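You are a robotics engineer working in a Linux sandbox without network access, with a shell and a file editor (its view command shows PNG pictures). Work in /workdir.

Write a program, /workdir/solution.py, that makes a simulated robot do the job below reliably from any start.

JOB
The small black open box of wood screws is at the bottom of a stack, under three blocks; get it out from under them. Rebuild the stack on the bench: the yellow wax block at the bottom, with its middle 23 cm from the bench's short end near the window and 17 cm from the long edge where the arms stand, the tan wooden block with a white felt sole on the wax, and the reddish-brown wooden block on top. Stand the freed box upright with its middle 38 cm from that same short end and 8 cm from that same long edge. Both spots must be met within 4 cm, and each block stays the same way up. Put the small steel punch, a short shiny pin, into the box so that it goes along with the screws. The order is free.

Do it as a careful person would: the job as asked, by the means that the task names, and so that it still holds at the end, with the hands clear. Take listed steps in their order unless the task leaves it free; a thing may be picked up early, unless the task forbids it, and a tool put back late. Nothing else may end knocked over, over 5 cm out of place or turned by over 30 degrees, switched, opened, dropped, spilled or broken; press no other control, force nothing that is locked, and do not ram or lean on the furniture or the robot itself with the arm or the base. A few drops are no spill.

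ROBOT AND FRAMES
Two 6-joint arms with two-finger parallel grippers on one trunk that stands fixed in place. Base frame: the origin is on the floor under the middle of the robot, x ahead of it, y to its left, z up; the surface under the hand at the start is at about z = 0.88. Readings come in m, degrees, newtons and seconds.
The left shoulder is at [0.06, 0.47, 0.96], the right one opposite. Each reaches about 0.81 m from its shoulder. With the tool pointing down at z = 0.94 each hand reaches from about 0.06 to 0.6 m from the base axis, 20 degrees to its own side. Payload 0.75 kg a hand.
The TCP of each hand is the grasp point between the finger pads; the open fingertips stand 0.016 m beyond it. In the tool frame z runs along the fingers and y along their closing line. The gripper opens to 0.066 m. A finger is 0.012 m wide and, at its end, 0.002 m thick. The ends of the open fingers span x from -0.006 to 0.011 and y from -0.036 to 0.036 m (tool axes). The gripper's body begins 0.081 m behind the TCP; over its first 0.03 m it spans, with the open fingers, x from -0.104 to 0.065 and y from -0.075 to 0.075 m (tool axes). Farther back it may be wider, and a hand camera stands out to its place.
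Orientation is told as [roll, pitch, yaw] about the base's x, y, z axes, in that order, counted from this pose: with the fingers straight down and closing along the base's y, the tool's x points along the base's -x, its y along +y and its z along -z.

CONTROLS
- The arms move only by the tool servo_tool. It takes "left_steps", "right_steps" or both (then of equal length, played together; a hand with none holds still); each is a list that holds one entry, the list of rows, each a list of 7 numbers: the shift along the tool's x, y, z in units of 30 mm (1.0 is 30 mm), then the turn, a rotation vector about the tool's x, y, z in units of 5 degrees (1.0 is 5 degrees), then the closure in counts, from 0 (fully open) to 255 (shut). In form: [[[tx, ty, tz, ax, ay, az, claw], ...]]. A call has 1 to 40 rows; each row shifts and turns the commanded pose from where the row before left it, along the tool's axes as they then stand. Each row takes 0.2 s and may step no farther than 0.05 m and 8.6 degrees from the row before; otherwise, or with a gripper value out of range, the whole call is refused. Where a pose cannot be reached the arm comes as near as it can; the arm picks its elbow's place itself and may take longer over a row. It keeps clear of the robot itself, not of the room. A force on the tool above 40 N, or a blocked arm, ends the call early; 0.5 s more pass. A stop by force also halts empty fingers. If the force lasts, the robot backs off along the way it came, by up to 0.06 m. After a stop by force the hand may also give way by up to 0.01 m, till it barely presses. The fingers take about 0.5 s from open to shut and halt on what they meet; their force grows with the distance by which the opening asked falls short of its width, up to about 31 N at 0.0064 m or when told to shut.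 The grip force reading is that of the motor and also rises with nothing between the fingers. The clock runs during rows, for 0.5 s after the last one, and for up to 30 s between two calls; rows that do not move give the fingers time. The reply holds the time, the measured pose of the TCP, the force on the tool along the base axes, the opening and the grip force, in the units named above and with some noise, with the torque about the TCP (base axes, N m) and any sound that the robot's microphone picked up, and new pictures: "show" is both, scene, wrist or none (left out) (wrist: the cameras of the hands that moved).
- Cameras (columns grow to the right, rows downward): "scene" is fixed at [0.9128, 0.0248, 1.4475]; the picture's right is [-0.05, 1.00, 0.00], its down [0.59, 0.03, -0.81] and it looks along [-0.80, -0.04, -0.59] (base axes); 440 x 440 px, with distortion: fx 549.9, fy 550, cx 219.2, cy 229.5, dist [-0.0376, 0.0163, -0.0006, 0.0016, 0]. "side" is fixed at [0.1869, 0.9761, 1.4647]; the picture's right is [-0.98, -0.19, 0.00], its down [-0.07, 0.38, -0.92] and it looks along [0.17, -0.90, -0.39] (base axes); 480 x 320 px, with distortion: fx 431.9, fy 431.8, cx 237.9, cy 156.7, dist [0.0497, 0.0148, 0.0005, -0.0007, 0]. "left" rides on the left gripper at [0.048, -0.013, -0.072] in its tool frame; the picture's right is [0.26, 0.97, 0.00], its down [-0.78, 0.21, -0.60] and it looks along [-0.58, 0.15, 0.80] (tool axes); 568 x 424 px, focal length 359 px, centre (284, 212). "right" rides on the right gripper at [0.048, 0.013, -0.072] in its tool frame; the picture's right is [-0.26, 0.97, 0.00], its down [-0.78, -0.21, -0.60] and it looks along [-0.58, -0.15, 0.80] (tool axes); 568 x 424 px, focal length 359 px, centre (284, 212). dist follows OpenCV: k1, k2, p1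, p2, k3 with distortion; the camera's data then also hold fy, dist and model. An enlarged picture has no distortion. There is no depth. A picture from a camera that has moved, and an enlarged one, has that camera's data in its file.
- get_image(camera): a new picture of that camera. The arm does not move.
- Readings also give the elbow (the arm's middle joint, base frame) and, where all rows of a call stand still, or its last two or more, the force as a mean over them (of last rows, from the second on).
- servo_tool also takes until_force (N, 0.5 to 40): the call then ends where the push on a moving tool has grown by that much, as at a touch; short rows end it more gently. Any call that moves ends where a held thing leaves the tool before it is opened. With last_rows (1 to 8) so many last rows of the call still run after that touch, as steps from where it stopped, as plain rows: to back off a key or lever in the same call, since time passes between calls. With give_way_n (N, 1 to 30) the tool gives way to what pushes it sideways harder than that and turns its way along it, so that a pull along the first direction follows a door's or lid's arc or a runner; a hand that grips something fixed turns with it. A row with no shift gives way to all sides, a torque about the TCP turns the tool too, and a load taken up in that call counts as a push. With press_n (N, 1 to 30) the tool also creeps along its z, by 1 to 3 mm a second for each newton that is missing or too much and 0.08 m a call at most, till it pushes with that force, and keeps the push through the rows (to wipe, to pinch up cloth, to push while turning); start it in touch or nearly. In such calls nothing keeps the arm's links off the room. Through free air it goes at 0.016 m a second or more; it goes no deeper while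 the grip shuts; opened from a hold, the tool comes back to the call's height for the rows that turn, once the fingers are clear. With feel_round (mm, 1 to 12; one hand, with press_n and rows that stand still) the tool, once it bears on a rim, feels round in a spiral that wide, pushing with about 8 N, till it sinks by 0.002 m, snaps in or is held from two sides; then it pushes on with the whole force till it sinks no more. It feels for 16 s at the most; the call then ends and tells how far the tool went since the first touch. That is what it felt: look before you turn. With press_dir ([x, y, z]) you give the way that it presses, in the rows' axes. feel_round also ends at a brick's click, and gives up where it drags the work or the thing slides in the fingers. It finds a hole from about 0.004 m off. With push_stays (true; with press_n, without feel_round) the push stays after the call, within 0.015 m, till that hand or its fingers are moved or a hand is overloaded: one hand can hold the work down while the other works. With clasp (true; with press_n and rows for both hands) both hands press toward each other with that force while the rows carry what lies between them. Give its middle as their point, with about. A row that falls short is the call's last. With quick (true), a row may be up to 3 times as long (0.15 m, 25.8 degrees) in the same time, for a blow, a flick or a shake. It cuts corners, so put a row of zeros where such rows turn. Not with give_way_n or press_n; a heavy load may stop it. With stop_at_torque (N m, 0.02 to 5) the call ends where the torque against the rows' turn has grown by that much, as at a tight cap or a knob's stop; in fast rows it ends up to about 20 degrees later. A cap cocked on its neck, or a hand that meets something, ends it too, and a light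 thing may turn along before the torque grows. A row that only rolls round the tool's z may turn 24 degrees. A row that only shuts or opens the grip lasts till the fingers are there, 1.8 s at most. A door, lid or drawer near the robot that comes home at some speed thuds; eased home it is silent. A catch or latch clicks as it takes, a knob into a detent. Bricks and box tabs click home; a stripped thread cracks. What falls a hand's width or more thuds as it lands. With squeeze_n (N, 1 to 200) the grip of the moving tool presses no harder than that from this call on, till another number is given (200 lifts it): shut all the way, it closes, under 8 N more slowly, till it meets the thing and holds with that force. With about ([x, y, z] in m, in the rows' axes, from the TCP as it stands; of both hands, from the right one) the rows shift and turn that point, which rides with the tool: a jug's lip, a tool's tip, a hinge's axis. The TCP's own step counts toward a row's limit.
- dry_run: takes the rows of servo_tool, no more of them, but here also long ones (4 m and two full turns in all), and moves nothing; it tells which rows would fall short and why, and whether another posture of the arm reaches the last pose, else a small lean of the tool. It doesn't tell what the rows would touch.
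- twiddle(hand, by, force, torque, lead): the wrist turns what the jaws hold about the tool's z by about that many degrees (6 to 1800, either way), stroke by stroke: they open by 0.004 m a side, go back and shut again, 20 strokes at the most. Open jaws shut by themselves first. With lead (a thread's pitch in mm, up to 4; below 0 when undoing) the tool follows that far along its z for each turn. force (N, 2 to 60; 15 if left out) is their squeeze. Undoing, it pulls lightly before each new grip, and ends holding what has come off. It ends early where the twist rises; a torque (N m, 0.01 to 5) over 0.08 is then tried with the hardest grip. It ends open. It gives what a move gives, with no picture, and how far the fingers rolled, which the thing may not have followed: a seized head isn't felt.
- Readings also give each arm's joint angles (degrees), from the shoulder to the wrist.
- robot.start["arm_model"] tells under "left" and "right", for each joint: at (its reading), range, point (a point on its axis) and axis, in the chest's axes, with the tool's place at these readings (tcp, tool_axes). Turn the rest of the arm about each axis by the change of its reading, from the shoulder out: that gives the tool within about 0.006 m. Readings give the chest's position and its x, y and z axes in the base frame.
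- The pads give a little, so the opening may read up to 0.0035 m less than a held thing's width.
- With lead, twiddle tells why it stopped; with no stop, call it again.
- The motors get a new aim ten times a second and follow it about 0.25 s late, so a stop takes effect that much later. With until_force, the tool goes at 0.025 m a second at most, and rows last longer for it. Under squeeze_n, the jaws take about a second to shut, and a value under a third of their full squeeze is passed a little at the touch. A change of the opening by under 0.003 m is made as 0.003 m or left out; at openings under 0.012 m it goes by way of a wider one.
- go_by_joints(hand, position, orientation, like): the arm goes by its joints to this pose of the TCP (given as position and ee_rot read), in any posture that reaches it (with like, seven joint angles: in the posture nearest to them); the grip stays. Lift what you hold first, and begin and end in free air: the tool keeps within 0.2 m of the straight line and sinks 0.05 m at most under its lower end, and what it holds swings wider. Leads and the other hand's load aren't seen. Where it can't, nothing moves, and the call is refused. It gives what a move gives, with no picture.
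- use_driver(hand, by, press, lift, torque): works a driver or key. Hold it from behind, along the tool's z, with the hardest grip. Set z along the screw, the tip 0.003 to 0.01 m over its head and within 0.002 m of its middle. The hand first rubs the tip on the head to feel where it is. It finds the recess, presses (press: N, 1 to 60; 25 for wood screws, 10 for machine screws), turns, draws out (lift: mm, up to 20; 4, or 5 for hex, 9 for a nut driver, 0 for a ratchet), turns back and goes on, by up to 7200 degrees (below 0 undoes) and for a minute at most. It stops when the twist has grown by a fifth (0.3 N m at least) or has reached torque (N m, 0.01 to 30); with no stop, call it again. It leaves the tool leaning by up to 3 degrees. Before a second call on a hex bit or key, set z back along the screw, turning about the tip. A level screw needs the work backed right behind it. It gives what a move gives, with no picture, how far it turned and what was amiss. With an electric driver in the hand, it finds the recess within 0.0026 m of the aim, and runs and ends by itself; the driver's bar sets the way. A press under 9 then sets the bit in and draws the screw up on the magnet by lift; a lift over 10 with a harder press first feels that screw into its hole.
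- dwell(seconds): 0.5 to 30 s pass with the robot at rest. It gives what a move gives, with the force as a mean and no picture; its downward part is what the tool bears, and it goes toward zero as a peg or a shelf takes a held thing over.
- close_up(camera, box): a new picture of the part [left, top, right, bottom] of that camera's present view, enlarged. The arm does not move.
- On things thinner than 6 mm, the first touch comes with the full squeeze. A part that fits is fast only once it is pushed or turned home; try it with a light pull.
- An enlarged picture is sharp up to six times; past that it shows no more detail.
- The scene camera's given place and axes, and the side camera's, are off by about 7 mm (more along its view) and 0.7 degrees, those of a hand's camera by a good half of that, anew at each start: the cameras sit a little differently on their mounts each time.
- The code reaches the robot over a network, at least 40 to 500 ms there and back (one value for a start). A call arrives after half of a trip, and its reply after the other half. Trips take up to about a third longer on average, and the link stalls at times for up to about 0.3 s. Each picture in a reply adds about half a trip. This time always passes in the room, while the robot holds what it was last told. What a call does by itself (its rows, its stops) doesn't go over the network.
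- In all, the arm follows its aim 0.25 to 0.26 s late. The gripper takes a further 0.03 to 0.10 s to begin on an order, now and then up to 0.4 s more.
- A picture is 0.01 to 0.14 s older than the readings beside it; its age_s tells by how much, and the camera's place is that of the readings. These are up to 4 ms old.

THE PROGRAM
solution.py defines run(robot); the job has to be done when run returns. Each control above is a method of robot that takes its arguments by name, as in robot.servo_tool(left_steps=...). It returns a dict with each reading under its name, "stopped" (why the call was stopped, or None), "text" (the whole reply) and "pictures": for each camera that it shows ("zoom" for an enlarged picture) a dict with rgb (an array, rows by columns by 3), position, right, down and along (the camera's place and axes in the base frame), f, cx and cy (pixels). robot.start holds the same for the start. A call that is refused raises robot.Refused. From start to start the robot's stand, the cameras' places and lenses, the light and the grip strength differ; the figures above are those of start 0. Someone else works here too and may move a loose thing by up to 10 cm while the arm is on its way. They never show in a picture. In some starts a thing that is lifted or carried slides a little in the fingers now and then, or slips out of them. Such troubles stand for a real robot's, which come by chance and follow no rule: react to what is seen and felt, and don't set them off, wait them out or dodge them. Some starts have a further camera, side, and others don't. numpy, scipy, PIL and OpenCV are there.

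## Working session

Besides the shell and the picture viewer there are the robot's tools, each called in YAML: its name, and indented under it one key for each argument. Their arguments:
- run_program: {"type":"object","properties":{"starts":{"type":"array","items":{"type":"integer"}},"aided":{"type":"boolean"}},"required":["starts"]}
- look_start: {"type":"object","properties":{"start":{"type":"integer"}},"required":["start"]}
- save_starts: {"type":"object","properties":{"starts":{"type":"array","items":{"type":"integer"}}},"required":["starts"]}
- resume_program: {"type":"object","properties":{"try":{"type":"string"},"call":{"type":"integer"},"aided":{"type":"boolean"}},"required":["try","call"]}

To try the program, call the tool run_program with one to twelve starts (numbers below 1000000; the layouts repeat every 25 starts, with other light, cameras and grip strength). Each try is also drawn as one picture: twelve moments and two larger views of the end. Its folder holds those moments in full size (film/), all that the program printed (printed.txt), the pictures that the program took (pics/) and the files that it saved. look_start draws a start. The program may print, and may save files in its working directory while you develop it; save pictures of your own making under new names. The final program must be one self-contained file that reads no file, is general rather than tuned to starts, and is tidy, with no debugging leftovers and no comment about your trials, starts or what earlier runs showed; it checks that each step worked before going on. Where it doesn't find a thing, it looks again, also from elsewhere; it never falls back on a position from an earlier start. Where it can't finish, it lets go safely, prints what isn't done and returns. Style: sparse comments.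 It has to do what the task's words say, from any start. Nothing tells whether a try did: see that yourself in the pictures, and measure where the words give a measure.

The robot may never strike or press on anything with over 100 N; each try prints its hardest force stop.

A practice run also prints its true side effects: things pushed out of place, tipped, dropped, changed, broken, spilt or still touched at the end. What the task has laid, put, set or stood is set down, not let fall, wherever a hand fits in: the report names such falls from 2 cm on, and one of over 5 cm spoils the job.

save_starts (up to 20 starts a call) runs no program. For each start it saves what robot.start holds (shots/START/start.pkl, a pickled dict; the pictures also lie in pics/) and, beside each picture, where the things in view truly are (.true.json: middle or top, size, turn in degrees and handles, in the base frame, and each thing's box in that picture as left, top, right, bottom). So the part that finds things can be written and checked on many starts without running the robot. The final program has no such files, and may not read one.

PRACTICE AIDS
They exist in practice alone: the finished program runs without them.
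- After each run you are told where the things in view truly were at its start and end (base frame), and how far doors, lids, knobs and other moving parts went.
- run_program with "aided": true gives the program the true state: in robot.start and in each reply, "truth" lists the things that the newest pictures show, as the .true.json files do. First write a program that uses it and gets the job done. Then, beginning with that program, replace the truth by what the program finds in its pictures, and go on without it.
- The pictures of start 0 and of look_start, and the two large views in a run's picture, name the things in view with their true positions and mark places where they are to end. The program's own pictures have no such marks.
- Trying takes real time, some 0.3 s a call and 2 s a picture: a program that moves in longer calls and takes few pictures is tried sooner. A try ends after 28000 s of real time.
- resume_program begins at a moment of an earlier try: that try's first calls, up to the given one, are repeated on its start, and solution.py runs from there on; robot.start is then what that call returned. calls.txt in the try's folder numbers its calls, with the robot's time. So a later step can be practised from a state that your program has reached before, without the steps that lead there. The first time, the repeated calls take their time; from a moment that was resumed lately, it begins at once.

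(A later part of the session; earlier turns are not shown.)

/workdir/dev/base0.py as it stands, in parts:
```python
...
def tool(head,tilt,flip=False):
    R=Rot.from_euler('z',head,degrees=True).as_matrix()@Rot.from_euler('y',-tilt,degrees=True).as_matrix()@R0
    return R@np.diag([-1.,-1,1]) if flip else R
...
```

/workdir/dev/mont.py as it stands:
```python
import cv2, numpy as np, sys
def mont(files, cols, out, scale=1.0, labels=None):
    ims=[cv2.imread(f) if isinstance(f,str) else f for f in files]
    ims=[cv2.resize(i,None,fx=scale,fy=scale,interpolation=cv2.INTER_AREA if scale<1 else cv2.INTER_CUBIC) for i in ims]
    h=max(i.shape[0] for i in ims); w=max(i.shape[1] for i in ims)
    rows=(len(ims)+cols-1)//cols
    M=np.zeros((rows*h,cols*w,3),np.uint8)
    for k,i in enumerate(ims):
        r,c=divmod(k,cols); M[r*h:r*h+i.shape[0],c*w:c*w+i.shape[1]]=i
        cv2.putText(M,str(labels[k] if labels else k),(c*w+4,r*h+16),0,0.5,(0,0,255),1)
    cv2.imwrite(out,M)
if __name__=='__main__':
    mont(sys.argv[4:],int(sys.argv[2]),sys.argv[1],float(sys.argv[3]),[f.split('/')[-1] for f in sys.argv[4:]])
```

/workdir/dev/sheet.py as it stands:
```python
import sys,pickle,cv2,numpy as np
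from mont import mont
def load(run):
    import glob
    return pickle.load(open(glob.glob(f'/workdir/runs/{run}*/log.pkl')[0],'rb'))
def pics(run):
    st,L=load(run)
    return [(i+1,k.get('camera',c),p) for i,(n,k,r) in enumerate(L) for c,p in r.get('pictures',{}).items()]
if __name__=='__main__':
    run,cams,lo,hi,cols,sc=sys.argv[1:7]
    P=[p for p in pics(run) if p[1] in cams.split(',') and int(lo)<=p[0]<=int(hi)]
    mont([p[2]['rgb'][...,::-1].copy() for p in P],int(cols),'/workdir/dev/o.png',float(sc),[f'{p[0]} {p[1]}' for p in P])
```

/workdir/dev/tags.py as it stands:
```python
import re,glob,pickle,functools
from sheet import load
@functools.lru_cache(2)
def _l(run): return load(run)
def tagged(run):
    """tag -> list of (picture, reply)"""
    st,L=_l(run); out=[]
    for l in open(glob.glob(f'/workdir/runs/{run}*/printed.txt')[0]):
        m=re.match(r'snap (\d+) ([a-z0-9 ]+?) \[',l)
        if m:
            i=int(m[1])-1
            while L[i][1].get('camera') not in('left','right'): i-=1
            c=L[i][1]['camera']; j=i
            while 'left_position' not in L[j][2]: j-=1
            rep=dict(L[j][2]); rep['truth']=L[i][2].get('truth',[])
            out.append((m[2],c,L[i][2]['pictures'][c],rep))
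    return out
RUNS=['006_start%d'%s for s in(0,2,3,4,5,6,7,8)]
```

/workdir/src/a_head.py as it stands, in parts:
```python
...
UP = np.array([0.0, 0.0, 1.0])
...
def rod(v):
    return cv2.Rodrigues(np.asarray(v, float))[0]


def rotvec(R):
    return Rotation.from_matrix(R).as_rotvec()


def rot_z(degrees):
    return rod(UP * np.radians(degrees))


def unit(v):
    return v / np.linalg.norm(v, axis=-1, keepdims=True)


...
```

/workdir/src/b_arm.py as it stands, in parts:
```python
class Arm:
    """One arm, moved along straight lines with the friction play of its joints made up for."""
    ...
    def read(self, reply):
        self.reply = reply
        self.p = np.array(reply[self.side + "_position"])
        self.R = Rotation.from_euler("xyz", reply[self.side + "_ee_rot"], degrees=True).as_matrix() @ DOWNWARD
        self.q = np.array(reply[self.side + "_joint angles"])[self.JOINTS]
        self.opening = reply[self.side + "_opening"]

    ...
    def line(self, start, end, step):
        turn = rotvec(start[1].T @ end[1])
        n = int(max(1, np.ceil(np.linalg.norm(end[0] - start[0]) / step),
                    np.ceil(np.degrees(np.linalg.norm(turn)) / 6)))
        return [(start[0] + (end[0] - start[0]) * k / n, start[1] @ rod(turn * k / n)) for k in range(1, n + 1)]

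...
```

View /workdir/dev/o.png

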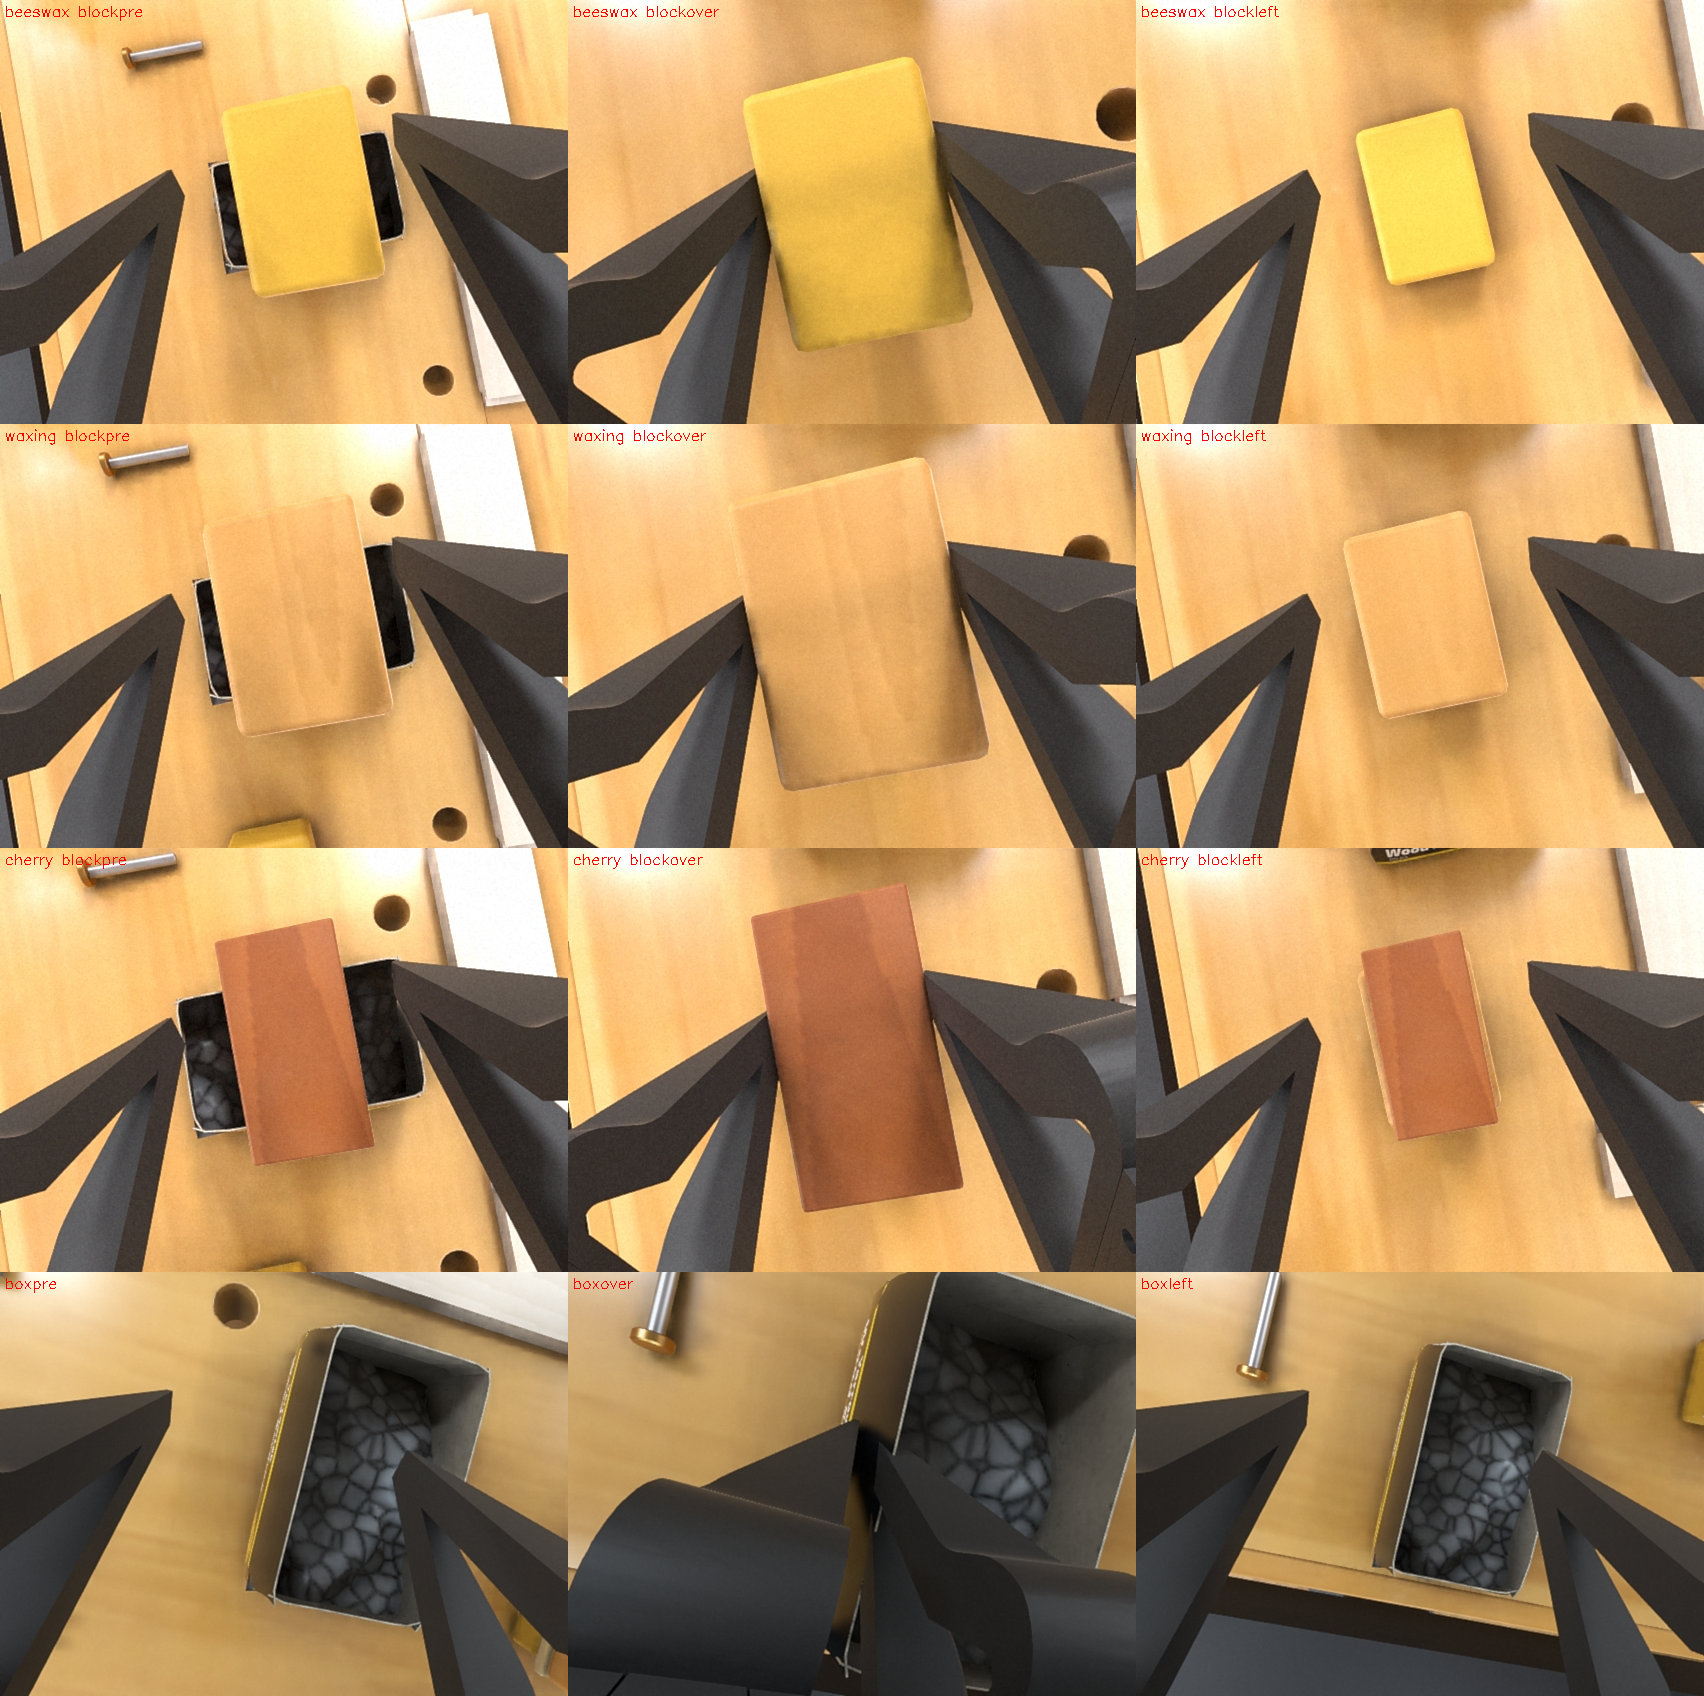

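```bash
cd /workdir && python - <<'E'
import pickle,numpy as np
for s in (0,1,2,3,7,12,20):
    st=pickle.load(open(f'shots/{s}/start.pkl','rb'))
    for c in('left','right'):
        p=st['pictures'][c]; print(s,c,{k:(v if np.size(v)<4 else np.shape(v)) for k,v in p.items() if k not in('right','down','along')})
print(st['text'][:1500])
E
```

```text
0 left {'position': array([0.2134, 0.109 , 1.1923]), 'f': 358.7, 'cx': 284.0, 'cy': 212.0, 'age_s': 0.1, 'rgb': (424, 568, 3)}
0 right {'position': array([ 0.2156, -0.1082,  1.1898]), 'f': 358.7, 'cx': 284.0, 'cy': 212.0, 'age_s': 0.102, 'rgb': (424, 568, 3)}
1 left {'position': array([0.2141, 0.11  , 1.1914]), 'f': 358.7, 'cx': 284.0, 'cy': 212.0, 'age_s': 0.017, 'rgb': (424, 568, 3)}
1 right {'position': array([ 0.2332, -0.059 ,  1.19  ]), 'f': 358.7, 'cx': 284.0, 'cy': 212.0, 'age_s': 0.034, 'rgb': (424, 568, 3)}
2 left {'position': array([0.2321, 0.0648, 1.1905]), 'f': 358.7, 'cx': 284.0, 'cy': 212.0, 'age_s': 0.018, 'rgb': (424, 568, 3)}
2 right {'position': array([ 0.2631, -0.1537,  1.1899]), 'f': 358.7, 'cx': 284.0, 'cy': 212.0, 'age_s': 0.035, 'rgb': (424, 568, 3)}
3 left {'position': array([0.2596, 0.161 , 1.192 ]), 'f': 358.7, 'cx': 284.0, 'cy': 212.0, 'age_s': 0.046, 'rgb': (424, 568, 3)}
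3 right {'position': array([ 0.2305, -0.0684,  1.1898]), 'f': 358.7, 'cx': 284.0, 'cy': 212.0, 'age_s': 0.035, 'rgb': (424, 568, 3)}
7 left {'position': array([0.2233, 0.0928, 1.2221]), 'f': 358.7, 'cx': 284.0, 'cy': 212.0, 'age_s': 0.039, 'rgb': (424, 568, 3)}
7 right {'position': array([ 0.2229, -0.0901,  1.1898]), 'f': 358.7, 'cx': 284.0, 'cy': 212.0, 'age_s': 0.055, 'rgb': (424, 568, 3)}
12 left {'position': array([0.2573, 0.1643, 1.1918]), 'f': 358.7, 'cx': 284.0, 'cy': 212.0, 'age_s': 0.115, 'rgb': (424, 568, 3)}
12 right {'position': array([ 0.2199, -0.0979,  1.1908]), 'f': 358.7, 'cx': 284.0, 'cy': 212.0, 'age_s': 0.107, 'rgb': (424, 568, 3)}
20 left {'position': array([0.2321, 0.0597, 1.1905]), 'f': 358.7, 'cx': 284.0, 'cy': 212.0, 'age_s': 0.027, 'rgb': (424, 568, 3)}
20 right {'position': array([ 0.253 , -0.1736,  1.1911]), 'f': 358.7, 'cx': 284.0, 'cy': 212.0, 'age_s': 0.055, 'rgb': (424, 568, 3)}
time: 0.0
left_position: [0.2808, 0.0734, 1.1176]
left_ee_rot: [0.6, 0.5, -0.1]
left_wrist_force: [-0.3, 0.5, 0.6]
left_torque: [0.06, 0.06, -0.01]
left_opening: 0.066
left_grip_force: 0.1
left_joint angles: [60.8, 24.0, 0.0, 45.1, 0.2, 111.7, 60.7]
left_elbow: [0.146, 0.316, 1.2101]
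right_position: [0.3004, -0.1872, 1.1189]
right_ee_rot: [-0.5, 0.4, 0.1]
right_wrist_force: [-1.0, -0.3, -0.3]
right_torque: [0.0, -0.02, -0.02]
right_opening: 0.066
right_grip_force: 0.0
right_joint angles: [49.6, 4.0, 0.0, 73.8, 0.0, 102.8, 49.5]
right_elbow: [0.1122, -0.409, 1.2548]
chest position: [0.0001, -0.0, 0.9598]
chest axes: [[1.0, -0.0002, 0.0], [0.0002, 1.0, 0.0], [0.0, 0.0, 1.0]]
```

```bash
cd /workdir && cat > src/c_sight.py <<'E'


# A finger's outline in the tool frame, with y counted outward from its pad.
FINGER = np.array([[9.6, 0, 15.6], [-0.2, 0, 15.6], [-18.5, 5.1, -35], [9.6, 2.1, 15.6], [17.8, 19.9, -25]]) / 1000
FINGER_EDGES = [(0, 1, np.linspace(0.15, 0.85, 8)), (1, 2, np.linspace(0.03, 1, 20)), (3, 4, np.linspace(0.05, 0.75, 20))]


def finger_points(opening):
    return [FINGER * [1, side, 1] + [0, side * opening / 2, 0] for side in (1, -1)]


def sample(image, uv):
    flat = np.asarray(uv, np.float32).reshape(-1, uv.shape[-2], 2)
    values = cv2.remap(image, flat[..., 0], flat[..., 1], cv2.INTER_LINEAR, borderMode=cv2.BORDER_REPLICATE)
    return values.reshape(uv.shape[:-1] + image.shape[2:])


def robust_step(errors, x, spread, noise):
    """One reweighted Gauss-Newton step on errors(x), with x held to zero by its spread."""
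    now = errors(x)
    J = np.array([(errors(x + 0.01 * d) - now) / 0.01 for d in np.diag(spread)]).T
    weight = 1 / (noise ** 2 + now ** 2)
    normal = J.T @ (J * weight[:, None]) + np.eye(len(x))
    return x - spread * np.linalg.solve(normal, J.T @ (weight * now) + x / spread)


class View:
    """A hand camera's picture in log colours (light, red, yellow) that are zero for the bench's wood."""

    def __init__(self, picture, tool, mount, opening):
        self.tool = tool
        self.position, self.axes = tool[0] + tool[1] @ mount[0], tool[1] @ mount[1]
        self.K = np.array([[picture["f"], 0, picture["cx"] - 0.5], [0, picture["f"], picture["cy"] - 0.5], [0, 0, 1]])
        self.rgb = cv2.GaussianBlur(picture["rgb"].astype(np.float32), (0, 0), 0.8)
        self.free = np.zeros(self.rgb.shape[:2], np.uint8)
        self.free[3:-3, 3:-3] = 1
        for points in finger_points(opening):
            a, b, c, e, d = self.project(points @ tool[1].T + tool[0])
            self.hide(np.array([a, b, b + 900 * unit(c - b), e + 900 * unit(d - e), e]), 4)
        red, green, blue = np.log(self.rgb + 12).transpose(2, 0, 1)
        colour = np.dstack([green, red - green, green - blue])
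        wooden = (self.free > 0) & (self.rgb[..., 0] > 90) & (colour[..., 1] > 0) & (colour[..., 2] > 0.2)
        self.colour = colour - np.median(colour[wooden] if wooden.any() else colour[self.free > 0], axis=0)

    def project(self, points):
        seen = (points - self.position) @ self.axes @ self.K.T
        return seen[..., :2] / np.maximum(seen[..., 2:], 0.01)

    def on_level(self, uv, z):
        rays = np.concatenate([uv, np.ones_like(uv[..., :1])], -1) @ np.linalg.inv(self.K).T @ self.axes.T
        return self.position + rays * (z - self.position[2]) / np.minimum(rays[..., 2:], -0.01)

    def hide(self, outline, margin):
        outline = np.int32(np.round(outline))
        cv2.fillPoly(self.free, [outline], 0)
        cv2.polylines(self.free, [outline], True, 0, 2 * margin)

    def shows(self, points):
        return sample(self.free, self.project(points)) > 0

    def flatten(self, image, middle, yaw, size, step):
        """The image as seen from straight above on the level of middle, and a map back to the room."""
        along, across = rot_z(yaw)[:, :2].T * step
        plane = np.c_[along, across, middle - (size - 1) / 2 * (along + across)]
        H = self.K @ self.axes.T @ (plane - np.outer(self.position, [0, 0, 1]))
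        return cv2.warpPerspective(image, H, (size, size), flags=cv2.INTER_LINEAR | cv2.WARP_INVERSE_MAP), plane


def measure_mount(picture, mount, opening):
    """Shifts the camera's mount till the fingers' outlines fit; also tells how well they do."""
    view = View(picture, (np.zeros(3), np.eye(3)), mount, opening)
    light = np.sqrt(view.rgb[..., 0])
    spread = np.array([0.004] * 3 + [0.005] * 3)

    def outlines(x):
        view.position, view.axes = mount[0] + x[:3], rod(x[3:]) @ mount[1]
        spots, normals = [], []
        for uv in map(view.project, finger_points(opening)):
            for a, b, parts in FINGER_EDGES:
                normal = unit((uv[b] - uv[a])[::-1] * [1, -1])
                spots.append(uv[a] + np.outer(parts, uv[b] - uv[a]))
                normals.append(np.tile(normal * np.sign(normal @ (uv[a] - uv.mean(0))), (len(parts), 1)))
        return np.vstack(spots), np.vstack(normals)

    x = np.zeros(6)
    for reach in (45, 35, 25, 16, 10, 6, 4, 4):
        spots, normals = outlines(x)
        offsets = np.arange(-reach, reach + 0.1, 0.25)
        profile = sample(light, spots[:, None] + offsets[:, None] * normals[:, None])
        rise = profile[:, 8:] - profile[:, :-8]
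        edges = spots + offsets[4:-4][rise.argmax(1), None] * normals
        good = rise.max(1) > 1

        def errors(y):
            at, outward = outlines(y)
            return ((edges - at) * outward).sum(1)[good]
        for _ in range(3):
            x = robust_step(errors, x, spread, reach / 8)
    return (mount[0] + x[:3], rod(x[3:]) @ mount[1]), np.sum(np.abs(errors(x)) < 1) / len(good)
E
cat > dev/mod.py <<'E'
import types,sys
def load_src(*parts):
    m=types.ModuleType('sol'); import glob
    fs=[f for f in sorted(glob.glob('/workdir/src/[a-y]_*.py')) if not parts or f.split('/')[-1][0] in parts]
    for f in fs: exec(compile(open(f).read(),f,'exec'),m.__dict__)
    return m
E
cd dev && cat > t_mount.py <<'E'
import pickle,numpy as np,time,types
from mod import load_src
from tags import *
from sheet import load
S=load_src()
np.set_printoptions(precision=2,suppress=True,linewidth=170)
F,X=pickle.load(open('fing.pkl','rb'))
def told(st,c):
    a=S.Arm(types.SimpleNamespace(start=st),c); p=st['pictures'][c]
    return a.R.T@(p['position']-a.p), a.R.T@np.array([p['right'],p['down'],p['along']]).T
for k,r in enumerate(RUNS):
    st,L=load(r)
    for c in('right','left'):
        m0=told(st,c); t=time.time()
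        m,q=S.measure_mount(st['pictures'][c],m0,st[c+'_opening'])
        print(r,c,m[0]*1000,np.degrees(S.rotvec(m[1]@m0[1].T)),round(q,2),X[2*k+(c=='left')][3:]+({'left':[48.84,-12.47,-72.69],'right':[48.46,12.87,-71.82]}[c]),round(time.time()-t,2))
print([round(S.measure_mount(st['pictures'][c],told(st,c),st[c+'_opening'])[1],2) for s in range(25) for st in [pickle.load(open(f'../shots/{s}/start.pkl','rb'))] for c in('left','right')])
E
python t_mount.py
```

```text
006_start0 right [ 47.57  12.77 -72.01] [-0.05 -0.   -0.07] 0.97 [ 47.6   12.88 -71.96] 0.06
006_start0 left [ 47.58 -15.07 -71.19] [-0.16 -0.14 -0.01] 0.95 [ 47.62 -14.96 -71.27] 0.06
006_start2 right [ 47.83  10.57 -77.25] [ 0.07 -0.02  0.1 ] 0.83 [ 47.76  10.57 -77.33] 0.05
006_start2 left [ 51.14  -9.68 -70.62] [ 0.08 -0.14 -0.49] 0.88 [ 51.18  -9.66 -70.57] 0.05
006_start3 right [ 46.8   14.72 -74.59] [ 0.26 -0.04  0.29] 0.96 [ 46.79  14.93 -74.44] 0.05
006_start3 left [ 46.76 -14.06 -68.4 ] [ 0.39  0.09 -0.13] 0.99 [ 46.81 -13.96 -68.52] 0.05
006_start4 right [ 52.84  14.1  -79.19] [-0.09  0.31  0.43] 0.86 [ 52.91  14.2  -79.13] 0.05
006_start4 left [ 51.32 -14.61 -72.28] [ 0.19  0.34 -0.37] 0.89 [ 51.45 -14.31 -72.46] 0.05
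006_start5 right [ 47.68  16.96 -79.71] [ 0.07 -0.18  0.11] 0.99 [ 47.77  17.06 -79.62] 0.05
006_start5 left [ 47.85 -14.09 -70.36] [-0.17 -0.2  -0.35] 0.95 [ 47.86 -14.07 -70.41] 0.05
006_start6 right [ 42.66  12.01 -71.11] [-0.16 -0.48 -0.08] 0.94 [ 42.73  11.97 -71.07] 0.05
006_start6 left [ 48.41  -8.29 -68.66] [-0.33  0.   -0.35] 0.94 [ 48.5   -8.16 -68.74] 0.05
006_start7 right [ 48.98  17.4  -69.05] [-0.14  0.12  0.12] 0.84 [ 48.9   17.43 -69.09] 0.05
006_start7 left [ 51.21 -13.56 -70.  ] [-0.18  0.22  0.01] 0.86 [ 51.21 -13.46 -70.19] 0.05
006_start8 right [ 49.01  16.77 -79.15] [-0.13  0.28 -0.16] 0.88 [ 49.17  16.81 -79.1 ] 0.05
006_start8 left [ 50.99  -9.62 -71.79] [ 0.16  0.05 -0.51] 0.98 [ 51.06  -9.58 -71.87] 0.05
[np.float64(0.95), np.float64(0.97), np.float64(0.93), np.float64(0.76), np.float64(0.88), np.float64(0.83), np.float64(0.99), np.float64(0.96), np.float64(0.89), np.float64(0.86), np.float64(0.95), np.float64(0.99), np.float64(0.94), np.float64(0.94), np.float64(0.86), np.float64(0.84), np.float64(0.98), np.float64(0.88), np.float64(0.93), np.float64(0.95), np.float64(0.92), np.float64(0.89), np.float64(0.95), np.float64(0.91), np.float64(0.89), np.float64(0.92), np.float64(0.81), np.float64(0.85), np.float64(0.93), np.float64(0.82), np.float64(0.97), np.float64(0.92), np.float64(0.85), np.float64(0.86), np.float64(0.84), np.float64(0.95), np.float64(0.92), np.float64(0.97), np.float64(0.93), np.float64(0.85), np.float64(0.78), np.float64(0.92), np.float64(0.94), np.float64(0.86), np.float64(0.95), np.float64(0.99), np.float64(0.98), np.float64(0.93), np.float64(0.81), np.float64(0.97)]
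```

```bash
cd /workdir && cat > src/d_things.py <<'E'


CORNERS = np.array([[x, y, z] for z in (1, -1) for x, y in ((1, 1), (-1, 1), (-1, -1), (1, -1))])
EDGE_WEIGHTS = np.float32([1, 2, 1.5])


def ramp(value, zero, one):
    return np.clip((value - zero) / (one - zero), 0, 1)


def shifted(image, rows, columns):
    return cv2.warpAffine(image, np.float32([[1, 0, -columns], [0, 1, -rows]]), image.shape[::-1])


class Block:
    """A rounded cuboid, found by its colour and its outline."""

    def __init__(self, name, size, rounding, likeness, stands_out=1.0):
        self.name, self.size, self.rounding = name, np.array(size), rounding
        self.likeness, self.stands_out = likeness, stands_out
        self.face = self.size[:2]
        self.centre, self.axes = None, np.eye(3)

    @property
    def yaw(self):
        return np.degrees(np.arctan2(self.axes[1, 0], self.axes[0, 0]))

    @property
    def top(self):
        return self.centre[2] + self.size[2] / 2

    def corners(self):
        return self.centre + CORNERS * self.size / 2 @ self.axes.T

    def guesses(self, view, around, radius, tops, yaws, count):
        """The level poses at which the top face best matches the picture."""
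        step = 0.001 if radius < 0.05 else 0.0018
        size = int((2 * radius + self.face[0] + 0.02) / step)
        length, width = np.round(self.face / step).astype(int)
        layers = np.dstack([view.colour * EDGE_WEIGHTS, self.likeness(view.colour)])
        within = np.hypot(*(np.indices((size, size)) - (size - 1) / 2)) * step < radius
        found = []
        for top in tops:
            for yaw in yaws:
                middle = np.r_[around[:2], top - self.rounding]
                flat, plane = view.flatten(layers, middle, yaw, size, step)
                free = np.float32(view.flatten(view.free, middle, yaw, size, step)[0])
                sides = []
                for axis, span, gap in ((0, length, self.face[1]), (1, width, self.face[0])):
                    def along(image, n):
                        return cv2.blur(image, (1, n) if axis else (n, 1))
                    rise = along(cv2.Sobel(flat[..., :3], -1, axis, 1 - axis), 7) / 4
                    edge = np.sqrt(np.einsum("ijk,ijk->ij", rise, rise))
                    edge = along(np.where(cv2.erode(free, None) > 0, edge / (edge + 0.06), 0.3), span - 4)
                    edge = cv2.dilate(edge, np.ones((1, 3) if axis else (3, 1)))
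                    sides += [shifted(edge, *np.roll([way * gap / 2 / step, 0], axis)) for way in (1, -1)]
                (inside, seen), (wide, wide_seen) = [
                    [cv2.boxFilter(layer, -1, (length + more, width + more), normalize=False)
                     for layer in (flat[..., 3] * free, free)] for more in (0, 10)]
                ring = (wide - inside) / (wide_seen - seen + 1)
                score = np.prod(sides, 0) ** 0.25 * inside / (seen + 1) * (1 - self.stands_out * ring)
                score *= within * ramp(seen / length / width, 0.3, 0.8)
                row, column = np.unravel_index(score.argmax(), score.shape)
                centre = plane @ [column, row, 1]
                found.append((score.max(), np.r_[centre[:2], top - self.size[2] / 2], rot_z(yaw)))
        best = []
        for guess in sorted(found, key=lambda g: -g[0]):
            if len(best) < count and all(np.linalg.norm(guess[1] - other[1]) > 0.004 for other in best):
                best.append(guess)
        return best

    def lines(self, eye):
        """The straight parts of the outline seen from eye, as (start, end, outward), in the thing's own axes."""
        corners = CORNERS * (self.size / 2 - self.rounding)
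        sight = unit(corners - eye)
        frame = Rotation.align_vectors([UP], [unit(-eye)])[0].apply(sight)
        hull = corners[cv2.convexHull(np.float32(frame[:, :2] / frame[:, 2:]), returnPoints=False).ravel()]
        for start, end in zip(hull, np.roll(hull, 1, 0)):
            outward = unit(np.cross(end - start, start - eye))
            outward *= np.sign(outward @ start)
            yield start + self.rounding * outward, end + self.rounding * outward, outward

    def response(self, profile):
        """How strong an edge lies at each place of the profiles, and how much it looks like this thing's own."""
        strength = np.linalg.norm((profile[:, 16:-8] - profile[:, 8:-16]) * EDGE_WEIGHTS, axis=2)
        inner, outer = self.likeness(profile[:, :-24]), self.likeness(profile[:, 24:])
        return strength, (0.1 + 0.9 * inner) * (1 - 0.9 * self.stands_out * outer)

    def fit(self, view, centre, axes, spread):
        """Moves a pose till the outline lies on the picture's edges; also tells how much of it is seen and matched."""
        def posed(x):
            return centre + x[:3], rod(x[3:]) @ axes

        def pixels(x, points):
            at, turned = posed(x)
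            return view.project(at + points @ turned.T)

        x = np.zeros(6)
        for reach in (9, 7, 5, 4, 3, 2.5, 2.5):
            at, turned = posed(x)
            offsets = np.arange(-reach - 3.25, reach + 3.3, 0.25)
            parts = []
            for start, end, outward in self.lines((view.position - at) @ turned):
                a, b, beyond = pixels(x, np.array([start, end, start + 0.002 * outward]))
                n = int(min(np.linalg.norm(b - a) / 3, 120))
                if n < 5:
                    continue
                normal = unit((b - a)[::-1] * [1, -1])
                normal *= np.sign(normal @ (beyond - a))
                points = np.linspace(start, end, n + 2)[1:-1]
                spots = pixels(x, points)
                profile = sample(view.colour, spots[:, None] + offsets[:, None] * normal)
                free = sample(view.free, spots) > 0
                parts.append((points, spots, np.tile(normal, (n, 1)), cv2.blur(profile, (1, 5)), free))
            if not parts:
                return centre, axes, 0.0, 0.0
            points, spots, normals, profile, free = (np.concatenate(p) for p in zip(*parts))
            strength, own = self.response(profile)
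            peak = (strength[:, 1:-1] >= strength[:, 2:]) & (strength[:, 1:-1] > strength[:, :-2])
            worth = peak * (own * strength / (strength + 0.05))[:, 1:-1] * np.exp(-(offsets[13:-13] / reach) ** 2)
            edges = spots + offsets[13:-13][worth.argmax(1), None] * normals
            good = free & (worth.max(1) > 0.12)

            def errors(y):
                return ((edges - pixels(y, points)) * normals).sum(1)[good]
            for _ in range(2):
                x = robust_step(errors, x, spread / 3, reach / 4)
        match = np.sum(worth.max(1)[good] * np.exp(-(errors(x) / 1.2) ** 2)) / max(free.sum(), 1)
        return *posed(x), free.mean(), match
E
cat > dev/common.py <<'E'
import pickle,numpy as np,time,types,cv2
from mod import load_src
from tags import *
from sheet import load
from mont import mont
S=load_src()
np.set_printoptions(precision=2,suppress=True,linewidth=190)
def told(st,c):
    a=S.Arm(types.SimpleNamespace(start=st),c); p=st['pictures'][c]
    return a.R.T@(p['position']-a.p), a.R.T@np.array([p['right'],p['down'],p['along']]).T
def views(r):
    st,L=load(r); M={}
    for c in('left','right'):
        m0=told(st,c); M[c]=(m0,S.measure_mount(st['pictures'][c],m0,st[c+'_opening'])[0])
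    for t,c,p,rep in tagged(r):
        m0,m=M[c]; R=np.array([p['right'],p['down'],p['along']]).T@m0[1].T; tool=(p['position']-R@m0[0],R)
        yield t,c,p,rep,(lambda tool=tool,p=p,m=m,o=rep[c+'_opening']: S.View(p,tool,m,o))
def draw(im,view,th,c,A,col=(0,255,0)):
    for a,b,_ in th.lines((view.position-c)@A):
        uv=view.project(c+np.array([a,b])@A.T); cv2.line(im,np.int32(uv[0]*16),np.int32(uv[1]*16),col,1,16,4)
E
cd dev && cat > t_blocks0.py <<'E'
from common import *
one=lambda c: np.ones(c.shape[:-1],np.float32)
B={'beeswax block':S.Block('wax',[.07,.048,.024],.003,one,0),'waxing block':S.Block('tan',[.08,.056,.024],.003,one,0),'cherry block':S.Block('ch',[.085,.045,.017],.0005,one,0)}
out=[];ims=[]
for r in RUNS:
    for t,c,p,rep,mk in views(r):
        n,_,k=t.rpartition(' ')
        if n not in B or k not in('view','pre','left'): continue
        tr=[x for x in rep['truth'] if x['name']==n]
        if not tr: continue
        tr=tr[0]; v=mk(); th=B[n]; C=np.array(tr['centre']); t0=time.time()
        G=th.guesses(v,C,0.022,C[2]+th.size[2]/2+np.array([-.008,-.004,0,.004,.008]),tr['yaw']+np.arange(-6,7,3),3); t1=time.time()
        F=[th.fit(v,g[1],g[2],np.array([.005,.005,.005,.06,.06,.06])) for g in G]
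        f=max(F,key=lambda f:f[3])
        w=S.rotvec(S.rot_z(tr['yaw'])@f[1].T)
        dp=C-(v.tool[0]+S.rod(w)@(f[0]-v.tool[0]))
        g=np.random.default_rng(0).uniform(-.4,.4,(1,200,3))*th.size; g[...,2]=th.size[2]/2
        col=np.percentile(S.sample(v.colour,v.project(f[0]+g@f[1].T))[0],[10,50,90],axis=0)
        out.append((r,n,k,w,dp,col,f[3]))
        print(r[-6:],n[:6],k[:4].ljust(4),'g%.2f'%G[0][0],'m',np.array([f[3] for f in F]),'w',np.degrees(w),'dp',dp*1000,col[1],'%.2f %.2f'%(t1-t0,time.time()-t1))
pickle.dump(out,open('b0.pkl','wb'))
E
python t_blocks0.py
```

```text
start0 beeswa view g0.91 m [0.86 0.68 0.66] w [2.41 0.33 2.42] dp [ 2.62 -4.22  4.3 ] [ 0.07 -0.03  0.38] 0.08 0.06
start0 beeswa pre  g0.90 m [0.83 0.81 0.53] w [1.81 0.07 2.25] dp [ 2.22 -3.3   5.01] [ 0.03 -0.02  0.37] 0.08 0.06
start0 beeswa left g0.90 m [0.84 0.84 0.84] w [ 3.33 -1.07  0.77] dp [ 2.66 -3.76  3.59] [ 0.1  -0.03  0.39] 0.08 0.05
start0 waxing view g0.83 m [0.78 0.8  0.8 ] w [ 2.38 -0.34  2.05] dp [ 1.36 -2.67  1.71] [-0.02  0.02  0.03] 0.09 0.05
start0 waxing pre  g0.79 m [0.75 0.74 0.74] w [0.47 0.01 1.75] dp [ 2.63 -1.76  5.16] [-0.04  0.02  0.03] 0.09 0.05
start0 waxing left g0.77 m [0.71 0.67 0.77] w [ 3.22 -1.49  1.  ] dp [ 2.26 -3.36  3.52] [-0.    0.02  0.04] 0.09 0.05
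start0 cherry view g0.90 m [0.71 0.71 0.69] w [ 4.18 -1.06  1.54] dp [ 0.81 -6.06  0.83] [-0.42  0.22 -0.02] 0.10 0.05
start0 cherry pre  g0.91 m [0.68 0.74 0.69] w [ 1.9  -0.62  1.66] dp [ 2.46 -3.33  4.18] [-0.42  0.22 -0.02] 0.11 0.06
start0 cherry left g0.88 m [0.81 0.81 0.75] w [ 1.29 -0.48  1.07] dp [ 2.48 -0.95  5.21] [-0.45  0.23 -0.01] 0.10 0.05
start2 beeswa view g0.89 m [0.82 0.77 0.82] w [ 0.64  0.78 -1.8 ] dp [0.47 1.57 3.2 ] [ 0.04 -0.03  0.32] 0.08 0.05
start2 beeswa pre  g0.90 m [0.69 0.79 0.84] w [ 1.4   0.41 -1.97] dp [0.28 0.27 2.93] [-0.   -0.02  0.36] 0.08 0.05
start2 beeswa left g0.90 m [0.8  0.8  0.81] w [-0.56  1.69 -2.26] dp [2.63 1.15 2.72] [ 0.09 -0.07  0.25] 0.08 0.04
start2 waxing view g0.77 m [0.73 0.73 0.73] w [ 0.28  0.86 -2.02] dp [0.78 1.87 3.08] [-0.03  0.03  0.03] 0.09 0.05
start2 waxing pre  g0.75 m [0.68 0.55 0.68] w [ 2.63 -0.63 -2.09] dp [-1.07 -0.52  0.5 ] [-0.06  0.03  0.03] 0.10 0.06
start2 waxing left g0.77 m [0.74 0.75 0.7 ] w [ 2.17 -0.31 -2.64] dp [-0.35 -1.04  0.66] [-0.02  0.01  0.03] 0.10 0.05
start2 cherry view g0.90 m [0.71 0.8  0.8 ] w [-0.12  0.72 -2.07] dp [-0.78  2.29  3.42] [-0.45  0.24  0.01] 0.10 0.05
start2 cherry pre  g0.91 m [0.8  0.73 0.8 ] w [ 0.01  1.32 -2.04] dp [0.2  1.3  2.55] [-0.46  0.24  0.01] 0.10 0.05
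start2 cherry left g0.88 m [0.8  0.8  0.79] w [-0.39  0.86 -2.21] dp [1.02 2.29 2.97] [-0.48  0.24  0.02] 0.10 0.05
start3 beeswa view g0.74 m [0.74 0.7  0.66] w [-1.11  1.58  0.75] dp [ -2.91 -12.89 -12.45] [ 0.08 -0.03  0.34] 0.08 0.05
start3 beeswa pre  g0.88 m [0.76 0.76 0.43] w [0.02 2.42 0.32] dp [ 1.85 -8.75 -0.01] [ 0.04 -0.02  0.34] 0.08 0.05
start3 beeswa left g0.90 m [0.87 0.87 0.88] w [ 1.42  2.13 -0.5 ] dp [ 1.28 -3.09  2.8 ] [ 0.11 -0.03  0.36] 0.08 0.04
start3 waxing view g0.83 m [0.79 0.8  0.8 ] w [0.18 1.32 0.39] dp [-0.1  -7.84 -0.64] [-0.01  0.02  0.02] 0.09 0.06
start3 waxing pre  g0.79 m [0.77 0.77 0.64] w [0.8  1.84 0.23] dp [ 1.79 -7.83  0.14] [-0.04  0.02  0.02] 0.09 0.06
start3 waxing left g0.77 m [0.79 0.79 0.79] w [ 1.37  2.14 -0.68] dp [ 0.72 -2.93  2.5 ] [0.   0.02 0.03] 0.09 0.05
start3 cherry view g0.90 m [0.76 0.76 0.76] w [2.83 1.75 0.03] dp [  1.04 -11.26  -2.18] [-0.41  0.22 -0.02] 0.09 0.05
start3 cherry pre  g0.91 m [0.77 0.77 0.77] w [ 2.16  2.41 -0.12] dp [ 2.19 -8.91 -0.59] [-0.4   0.22 -0.02] 0.10 0.06
start3 cherry left g0.87 m [0.74 0.74 0.82] w [-0.22  2.31 -0.03] dp [ 1.16 -2.26  3.78] [-0.43  0.22 -0.02] 0.11 0.06
start4 beeswa view g0.89 m [0.79 0.79 0.72] w [ 0.96 -3.61  1.2 ] dp [-2.13  3.79 -1.27] [ 0.06 -0.05  0.35] 0.09 0.05
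start4 beeswa pre  g0.90 m [0.69 0.67 0.66] w [ 0.07 -4.43  1.61] dp [-3.58  4.99  0.59] [ 0.02 -0.01  0.36] 0.09 0.05
start4 beeswa left g0.91 m [0.86 0.86 0.86] w [-0.9  -3.29  2.18] dp [-2.5   1.67 -4.26] [ 0.1  -0.1   0.36] 0.09 0.05
start4 waxing view g0.76 m [0.65 0.65 0.65] w [ 2.6  -3.95  0.44] dp [-3.5   2.09 -2.68] [-0.02  0.03  0.03] 0.10 0.06
start4 waxing pre  g0.76 m [0.66 0.66 0.55] w [ 1.35 -3.83  0.78] dp [-4.14  4.39 -0.69] [-0.05  0.03  0.03] 0.10 0.07
start4 waxing left g0.77 m [0.81 0.69 0.8 ] w [-1.46 -4.5   2.19] dp [-3.82  2.41 -3.88] [-0.    0.02  0.03] 0.10 0.06
start4 cherry view g0.88 m [0.72 0.72 0.72] w [ 3.16 -4.09  1.12] dp [-3.21  0.11 -3.77] [-0.43  0.24 -0.01] 0.11 0.06
start4 cherry pre  g0.90 m [0.67 0.67 0.57] w [ 2.22 -4.85  1.44] dp [-4.56  3.21 -2.11] [-0.44  0.24 -0.  ] 0.11 0.06
start4 cherry left g0.87 m [0.75 0.75 0.75] w [-2.77 -1.8   2.36] dp [-0.32  4.28 -2.07] [-0.44  0.23 -0.  ] 0.10 0.05
start5 beeswa view g0.89 m [0.76 0.76 0.77] w [ 0.99 -0.16  0.78] dp [-1.22 -6.93 -0.49] [ 0.04 -0.04  0.3 ] 0.08 0.05
start5 beeswa pre  g0.89 m [0.8  0.79 0.81] w [-0.44  1.48  0.65] dp [-1.65 -3.5  -2.06] [-0.01 -0.    0.35] 0.08 0.06
start5 beeswa left g0.90 m [0.82 0.87 0.82] w [1.16 1.86 0.03] dp [ 1.5  -1.76  1.17] [ 0.08 -0.06  0.27] 0.09 0.05
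start5 waxing view g0.83 m [0.79 0.75 0.79] w [0.7  0.91 0.69] dp [ 0.01 -5.51 -1.31] [-0.03  0.02  0.04] 0.10 0.05
start5 waxing pre  g0.78 m [0.66 0.62 0.76] w [1.11 1.24 0.56] dp [ 0.87 -5.56 -0.35] [-0.04  0.03  0.04] 0.10 0.07
start5 waxing left g0.78 m [0.75 0.75 0.7 ] w [1.85 0.74 0.44] dp [-0.15 -3.31  1.24] [-0.    0.01  0.03] 0.09 0.05
start5 cherry view g0.90 m [0.72 0.73 0.72] w [3.84 0.66 0.2 ] dp [ -0.43 -10.41  -3.11] [-0.41  0.23  0.02] 0.08 0.05
start5 cherry pre  g0.91 m [0.8  0.8  0.72] w [-0.87  2.45  0.55] dp [ 1.54 -4.25  1.43] [-0.41  0.23  0.01] 0.10 0.05
start5 cherry left g0.88 m [0.83 0.83 0.83] w [-0.2   2.15  0.23] dp [ 1.07 -0.98  3.19] [-0.43  0.24  0.02] 0.09 0.05
start6 beeswa view g0.91 m [0.84 0.84 0.63] w [ 0.62  0.48 -0.7 ] dp [0.59 1.68 2.75] [ 0.08 -0.02  0.38] 0.08 0.05
start6 beeswa pre  g0.91 m [0.84 0.64 0.84] w [ 1.28 -0.06 -0.85] dp [-0.2   0.39  2.66] [ 0.   -0.01  0.36] 0.08 0.05
start6 beeswa left g0.90 m [0.86 0.85 0.86] w [ 1.54 -0.68 -1.44] dp [ 0.21 -0.05  0.77] [ 0.1  -0.03  0.4 ] 0.09 0.04
start6 waxing view g0.82 m [0.78 0.78 0.78] w [ 0.09  0.07 -0.97] dp [0.24 2.32 2.88] [-0.02  0.03  0.05] 0.08 0.05
start6 waxing pre  g0.79 m [0.68 0.75 0.8 ] w [ 1.33 -0.16 -1.02] dp [-0.1   0.53  2.74] [-0.04  0.03  0.04] 0.09 0.05
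start6 waxing left g0.77 m [0.79 0.79 0.79] w [ 1.35 -0.92 -1.93] dp [-0.06  0.01  0.86] [-0.01  0.03  0.06] 0.09 0.06
start6 cherry view g0.90 m [0.74 0.73 0.72] w [ 3.81 -0.59 -1.11] dp [-1.32 -3.   -1.32] [-0.43  0.23 -0.01] 0.10 0.05
start6 cherry pre  g0.91 m [0.72 0.72 0.72] w [ 3.46 -0.34 -1.11] dp [-0.69 -1.35  0.21] [-0.44  0.23 -0.01] 0.10 0.05
start6 cherry left g0.88 m [0.76 0.67 0.75] w [-1.35  2.51 -1.75] dp [4.55 3.64 3.57] [-0.46  0.23 -0.  ] 0.10 0.05
start7 beeswa view g0.89 m [0.81 0.81 0.72] w [-0.29  0.07 -1.09] dp [ 0.12  1.7  -0.98] [ 0.1  -0.05  0.3 ] 0.08 0.05
start7 beeswa pre  g0.89 m [0.48 0.65 0.67] w [-2.28  0.55 -0.55] dp [-2.36  2.76  0.03] [ 0.01 -0.01  0.35] 0.09 0.05
start7 beeswa left g0.90 m [0.82 0.82 0.83] w [ 0.32 -1.39 -0.94] dp [-2.76 -0.4  -2.23] [ 0.12 -0.06  0.3 ] 0.08 0.05
start7 waxing view g0.75 m [0.69 0.68 0.69] w [ 1.83 -1.2  -1.27] dp [-2.35 -0.87 -4.4 ] [-0.    0.02  0.03] 0.09 0.05
start7 waxing pre  g0.73 m [0.73 0.66 0.65] w [-0.11 -0.37 -1.08] dp [-0.51  0.93 -0.59] [-0.04  0.02  0.02] 0.09 0.06
start7 waxing left g0.77 m [0.76 0.76 0.76] w [-0.15 -1.13 -1.19] dp [-2.61  0.22 -2.5 ] [0.01 0.01 0.03] 0.10 0.05
start7 cherry view g0.90 m [0.68 0.68 0.67] w [ 3.88  0.13 -0.83] dp [-0.9  -4.36 -5.75] [-0.41  0.23 -0.01] 0.09 0.05
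start7 cherry pre  g0.91 m [0.67 0.8  0.66] w [-0.83 -0.72 -0.91] dp [-0.92  1.4  -2.  ] [-0.44  0.23 -0.01] 0.10 0.06
start7 cherry left g0.88 m [0.8 0.8 0.8] w [-1.75  1.03 -0.76] dp [-0.68  1.61 -0.76] [-0.43  0.23 -0.  ] 0.10 0.05
start8 beeswa view g0.89 m [0.82 0.76 0.82] w [-0.44  0.03 -0.59] dp [0.71 1.57 1.49] [ 0.09 -0.04  0.32] 0.08 0.05
start8 beeswa pre  g0.89 m [0.81 0.61 0.71] w [ 0.22  0.14 -0.66] dp [0.56 0.51 1.64] [ 0.04 -0.02  0.36] 0.09 0.06
start8 beeswa left g0.90 m [0.88 0.87 0.88] w [ 0.45 -0.57 -0.74] dp [-0.04 -0.65 -0.11] [ 0.11 -0.04  0.34] 0.09 0.05
start8 waxing view g0.78 m [0.75 0.74 0.75] w [ 2.19 -1.22 -0.89] dp [-1.76 -1.59 -1.62] [-0.01  0.02  0.03] 0.10 0.05
start8 waxing pre  g0.77 m [0.73 0.67 0.73] w [ 1.   -1.18 -0.89] dp [-0.9   0.23 -0.37] [-0.03  0.02  0.03] 0.10 0.06
start8 waxing left g0.77 m [0.8 0.8 0.8] w [ 0.4  -0.74 -1.28] dp [-0.73  0.2  -0.43] [0.   0.02 0.03] 0.10 0.05
start8 cherry view g0.90 m [0.76 0.75 0.75] w [ 3.41 -0.75 -1.03] dp [-1.35 -3.4  -2.89] [-0.41  0.22 -0.02] 0.10 0.05
start8 cherry pre  g0.91 m [0.76 0.75 0.76] w [ 2.89 -0.8  -1.05] dp [-0.63 -2.02 -1.29] [-0.41  0.23 -0.01] 0.10 0.05
start8 cherry left g0.87 m [0.83 0.83 0.83] w [-0.81  0.14 -0.96] dp [0.11 1.13 1.11] [-0.43  0.23 -0.02] 0.10 0.06
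```

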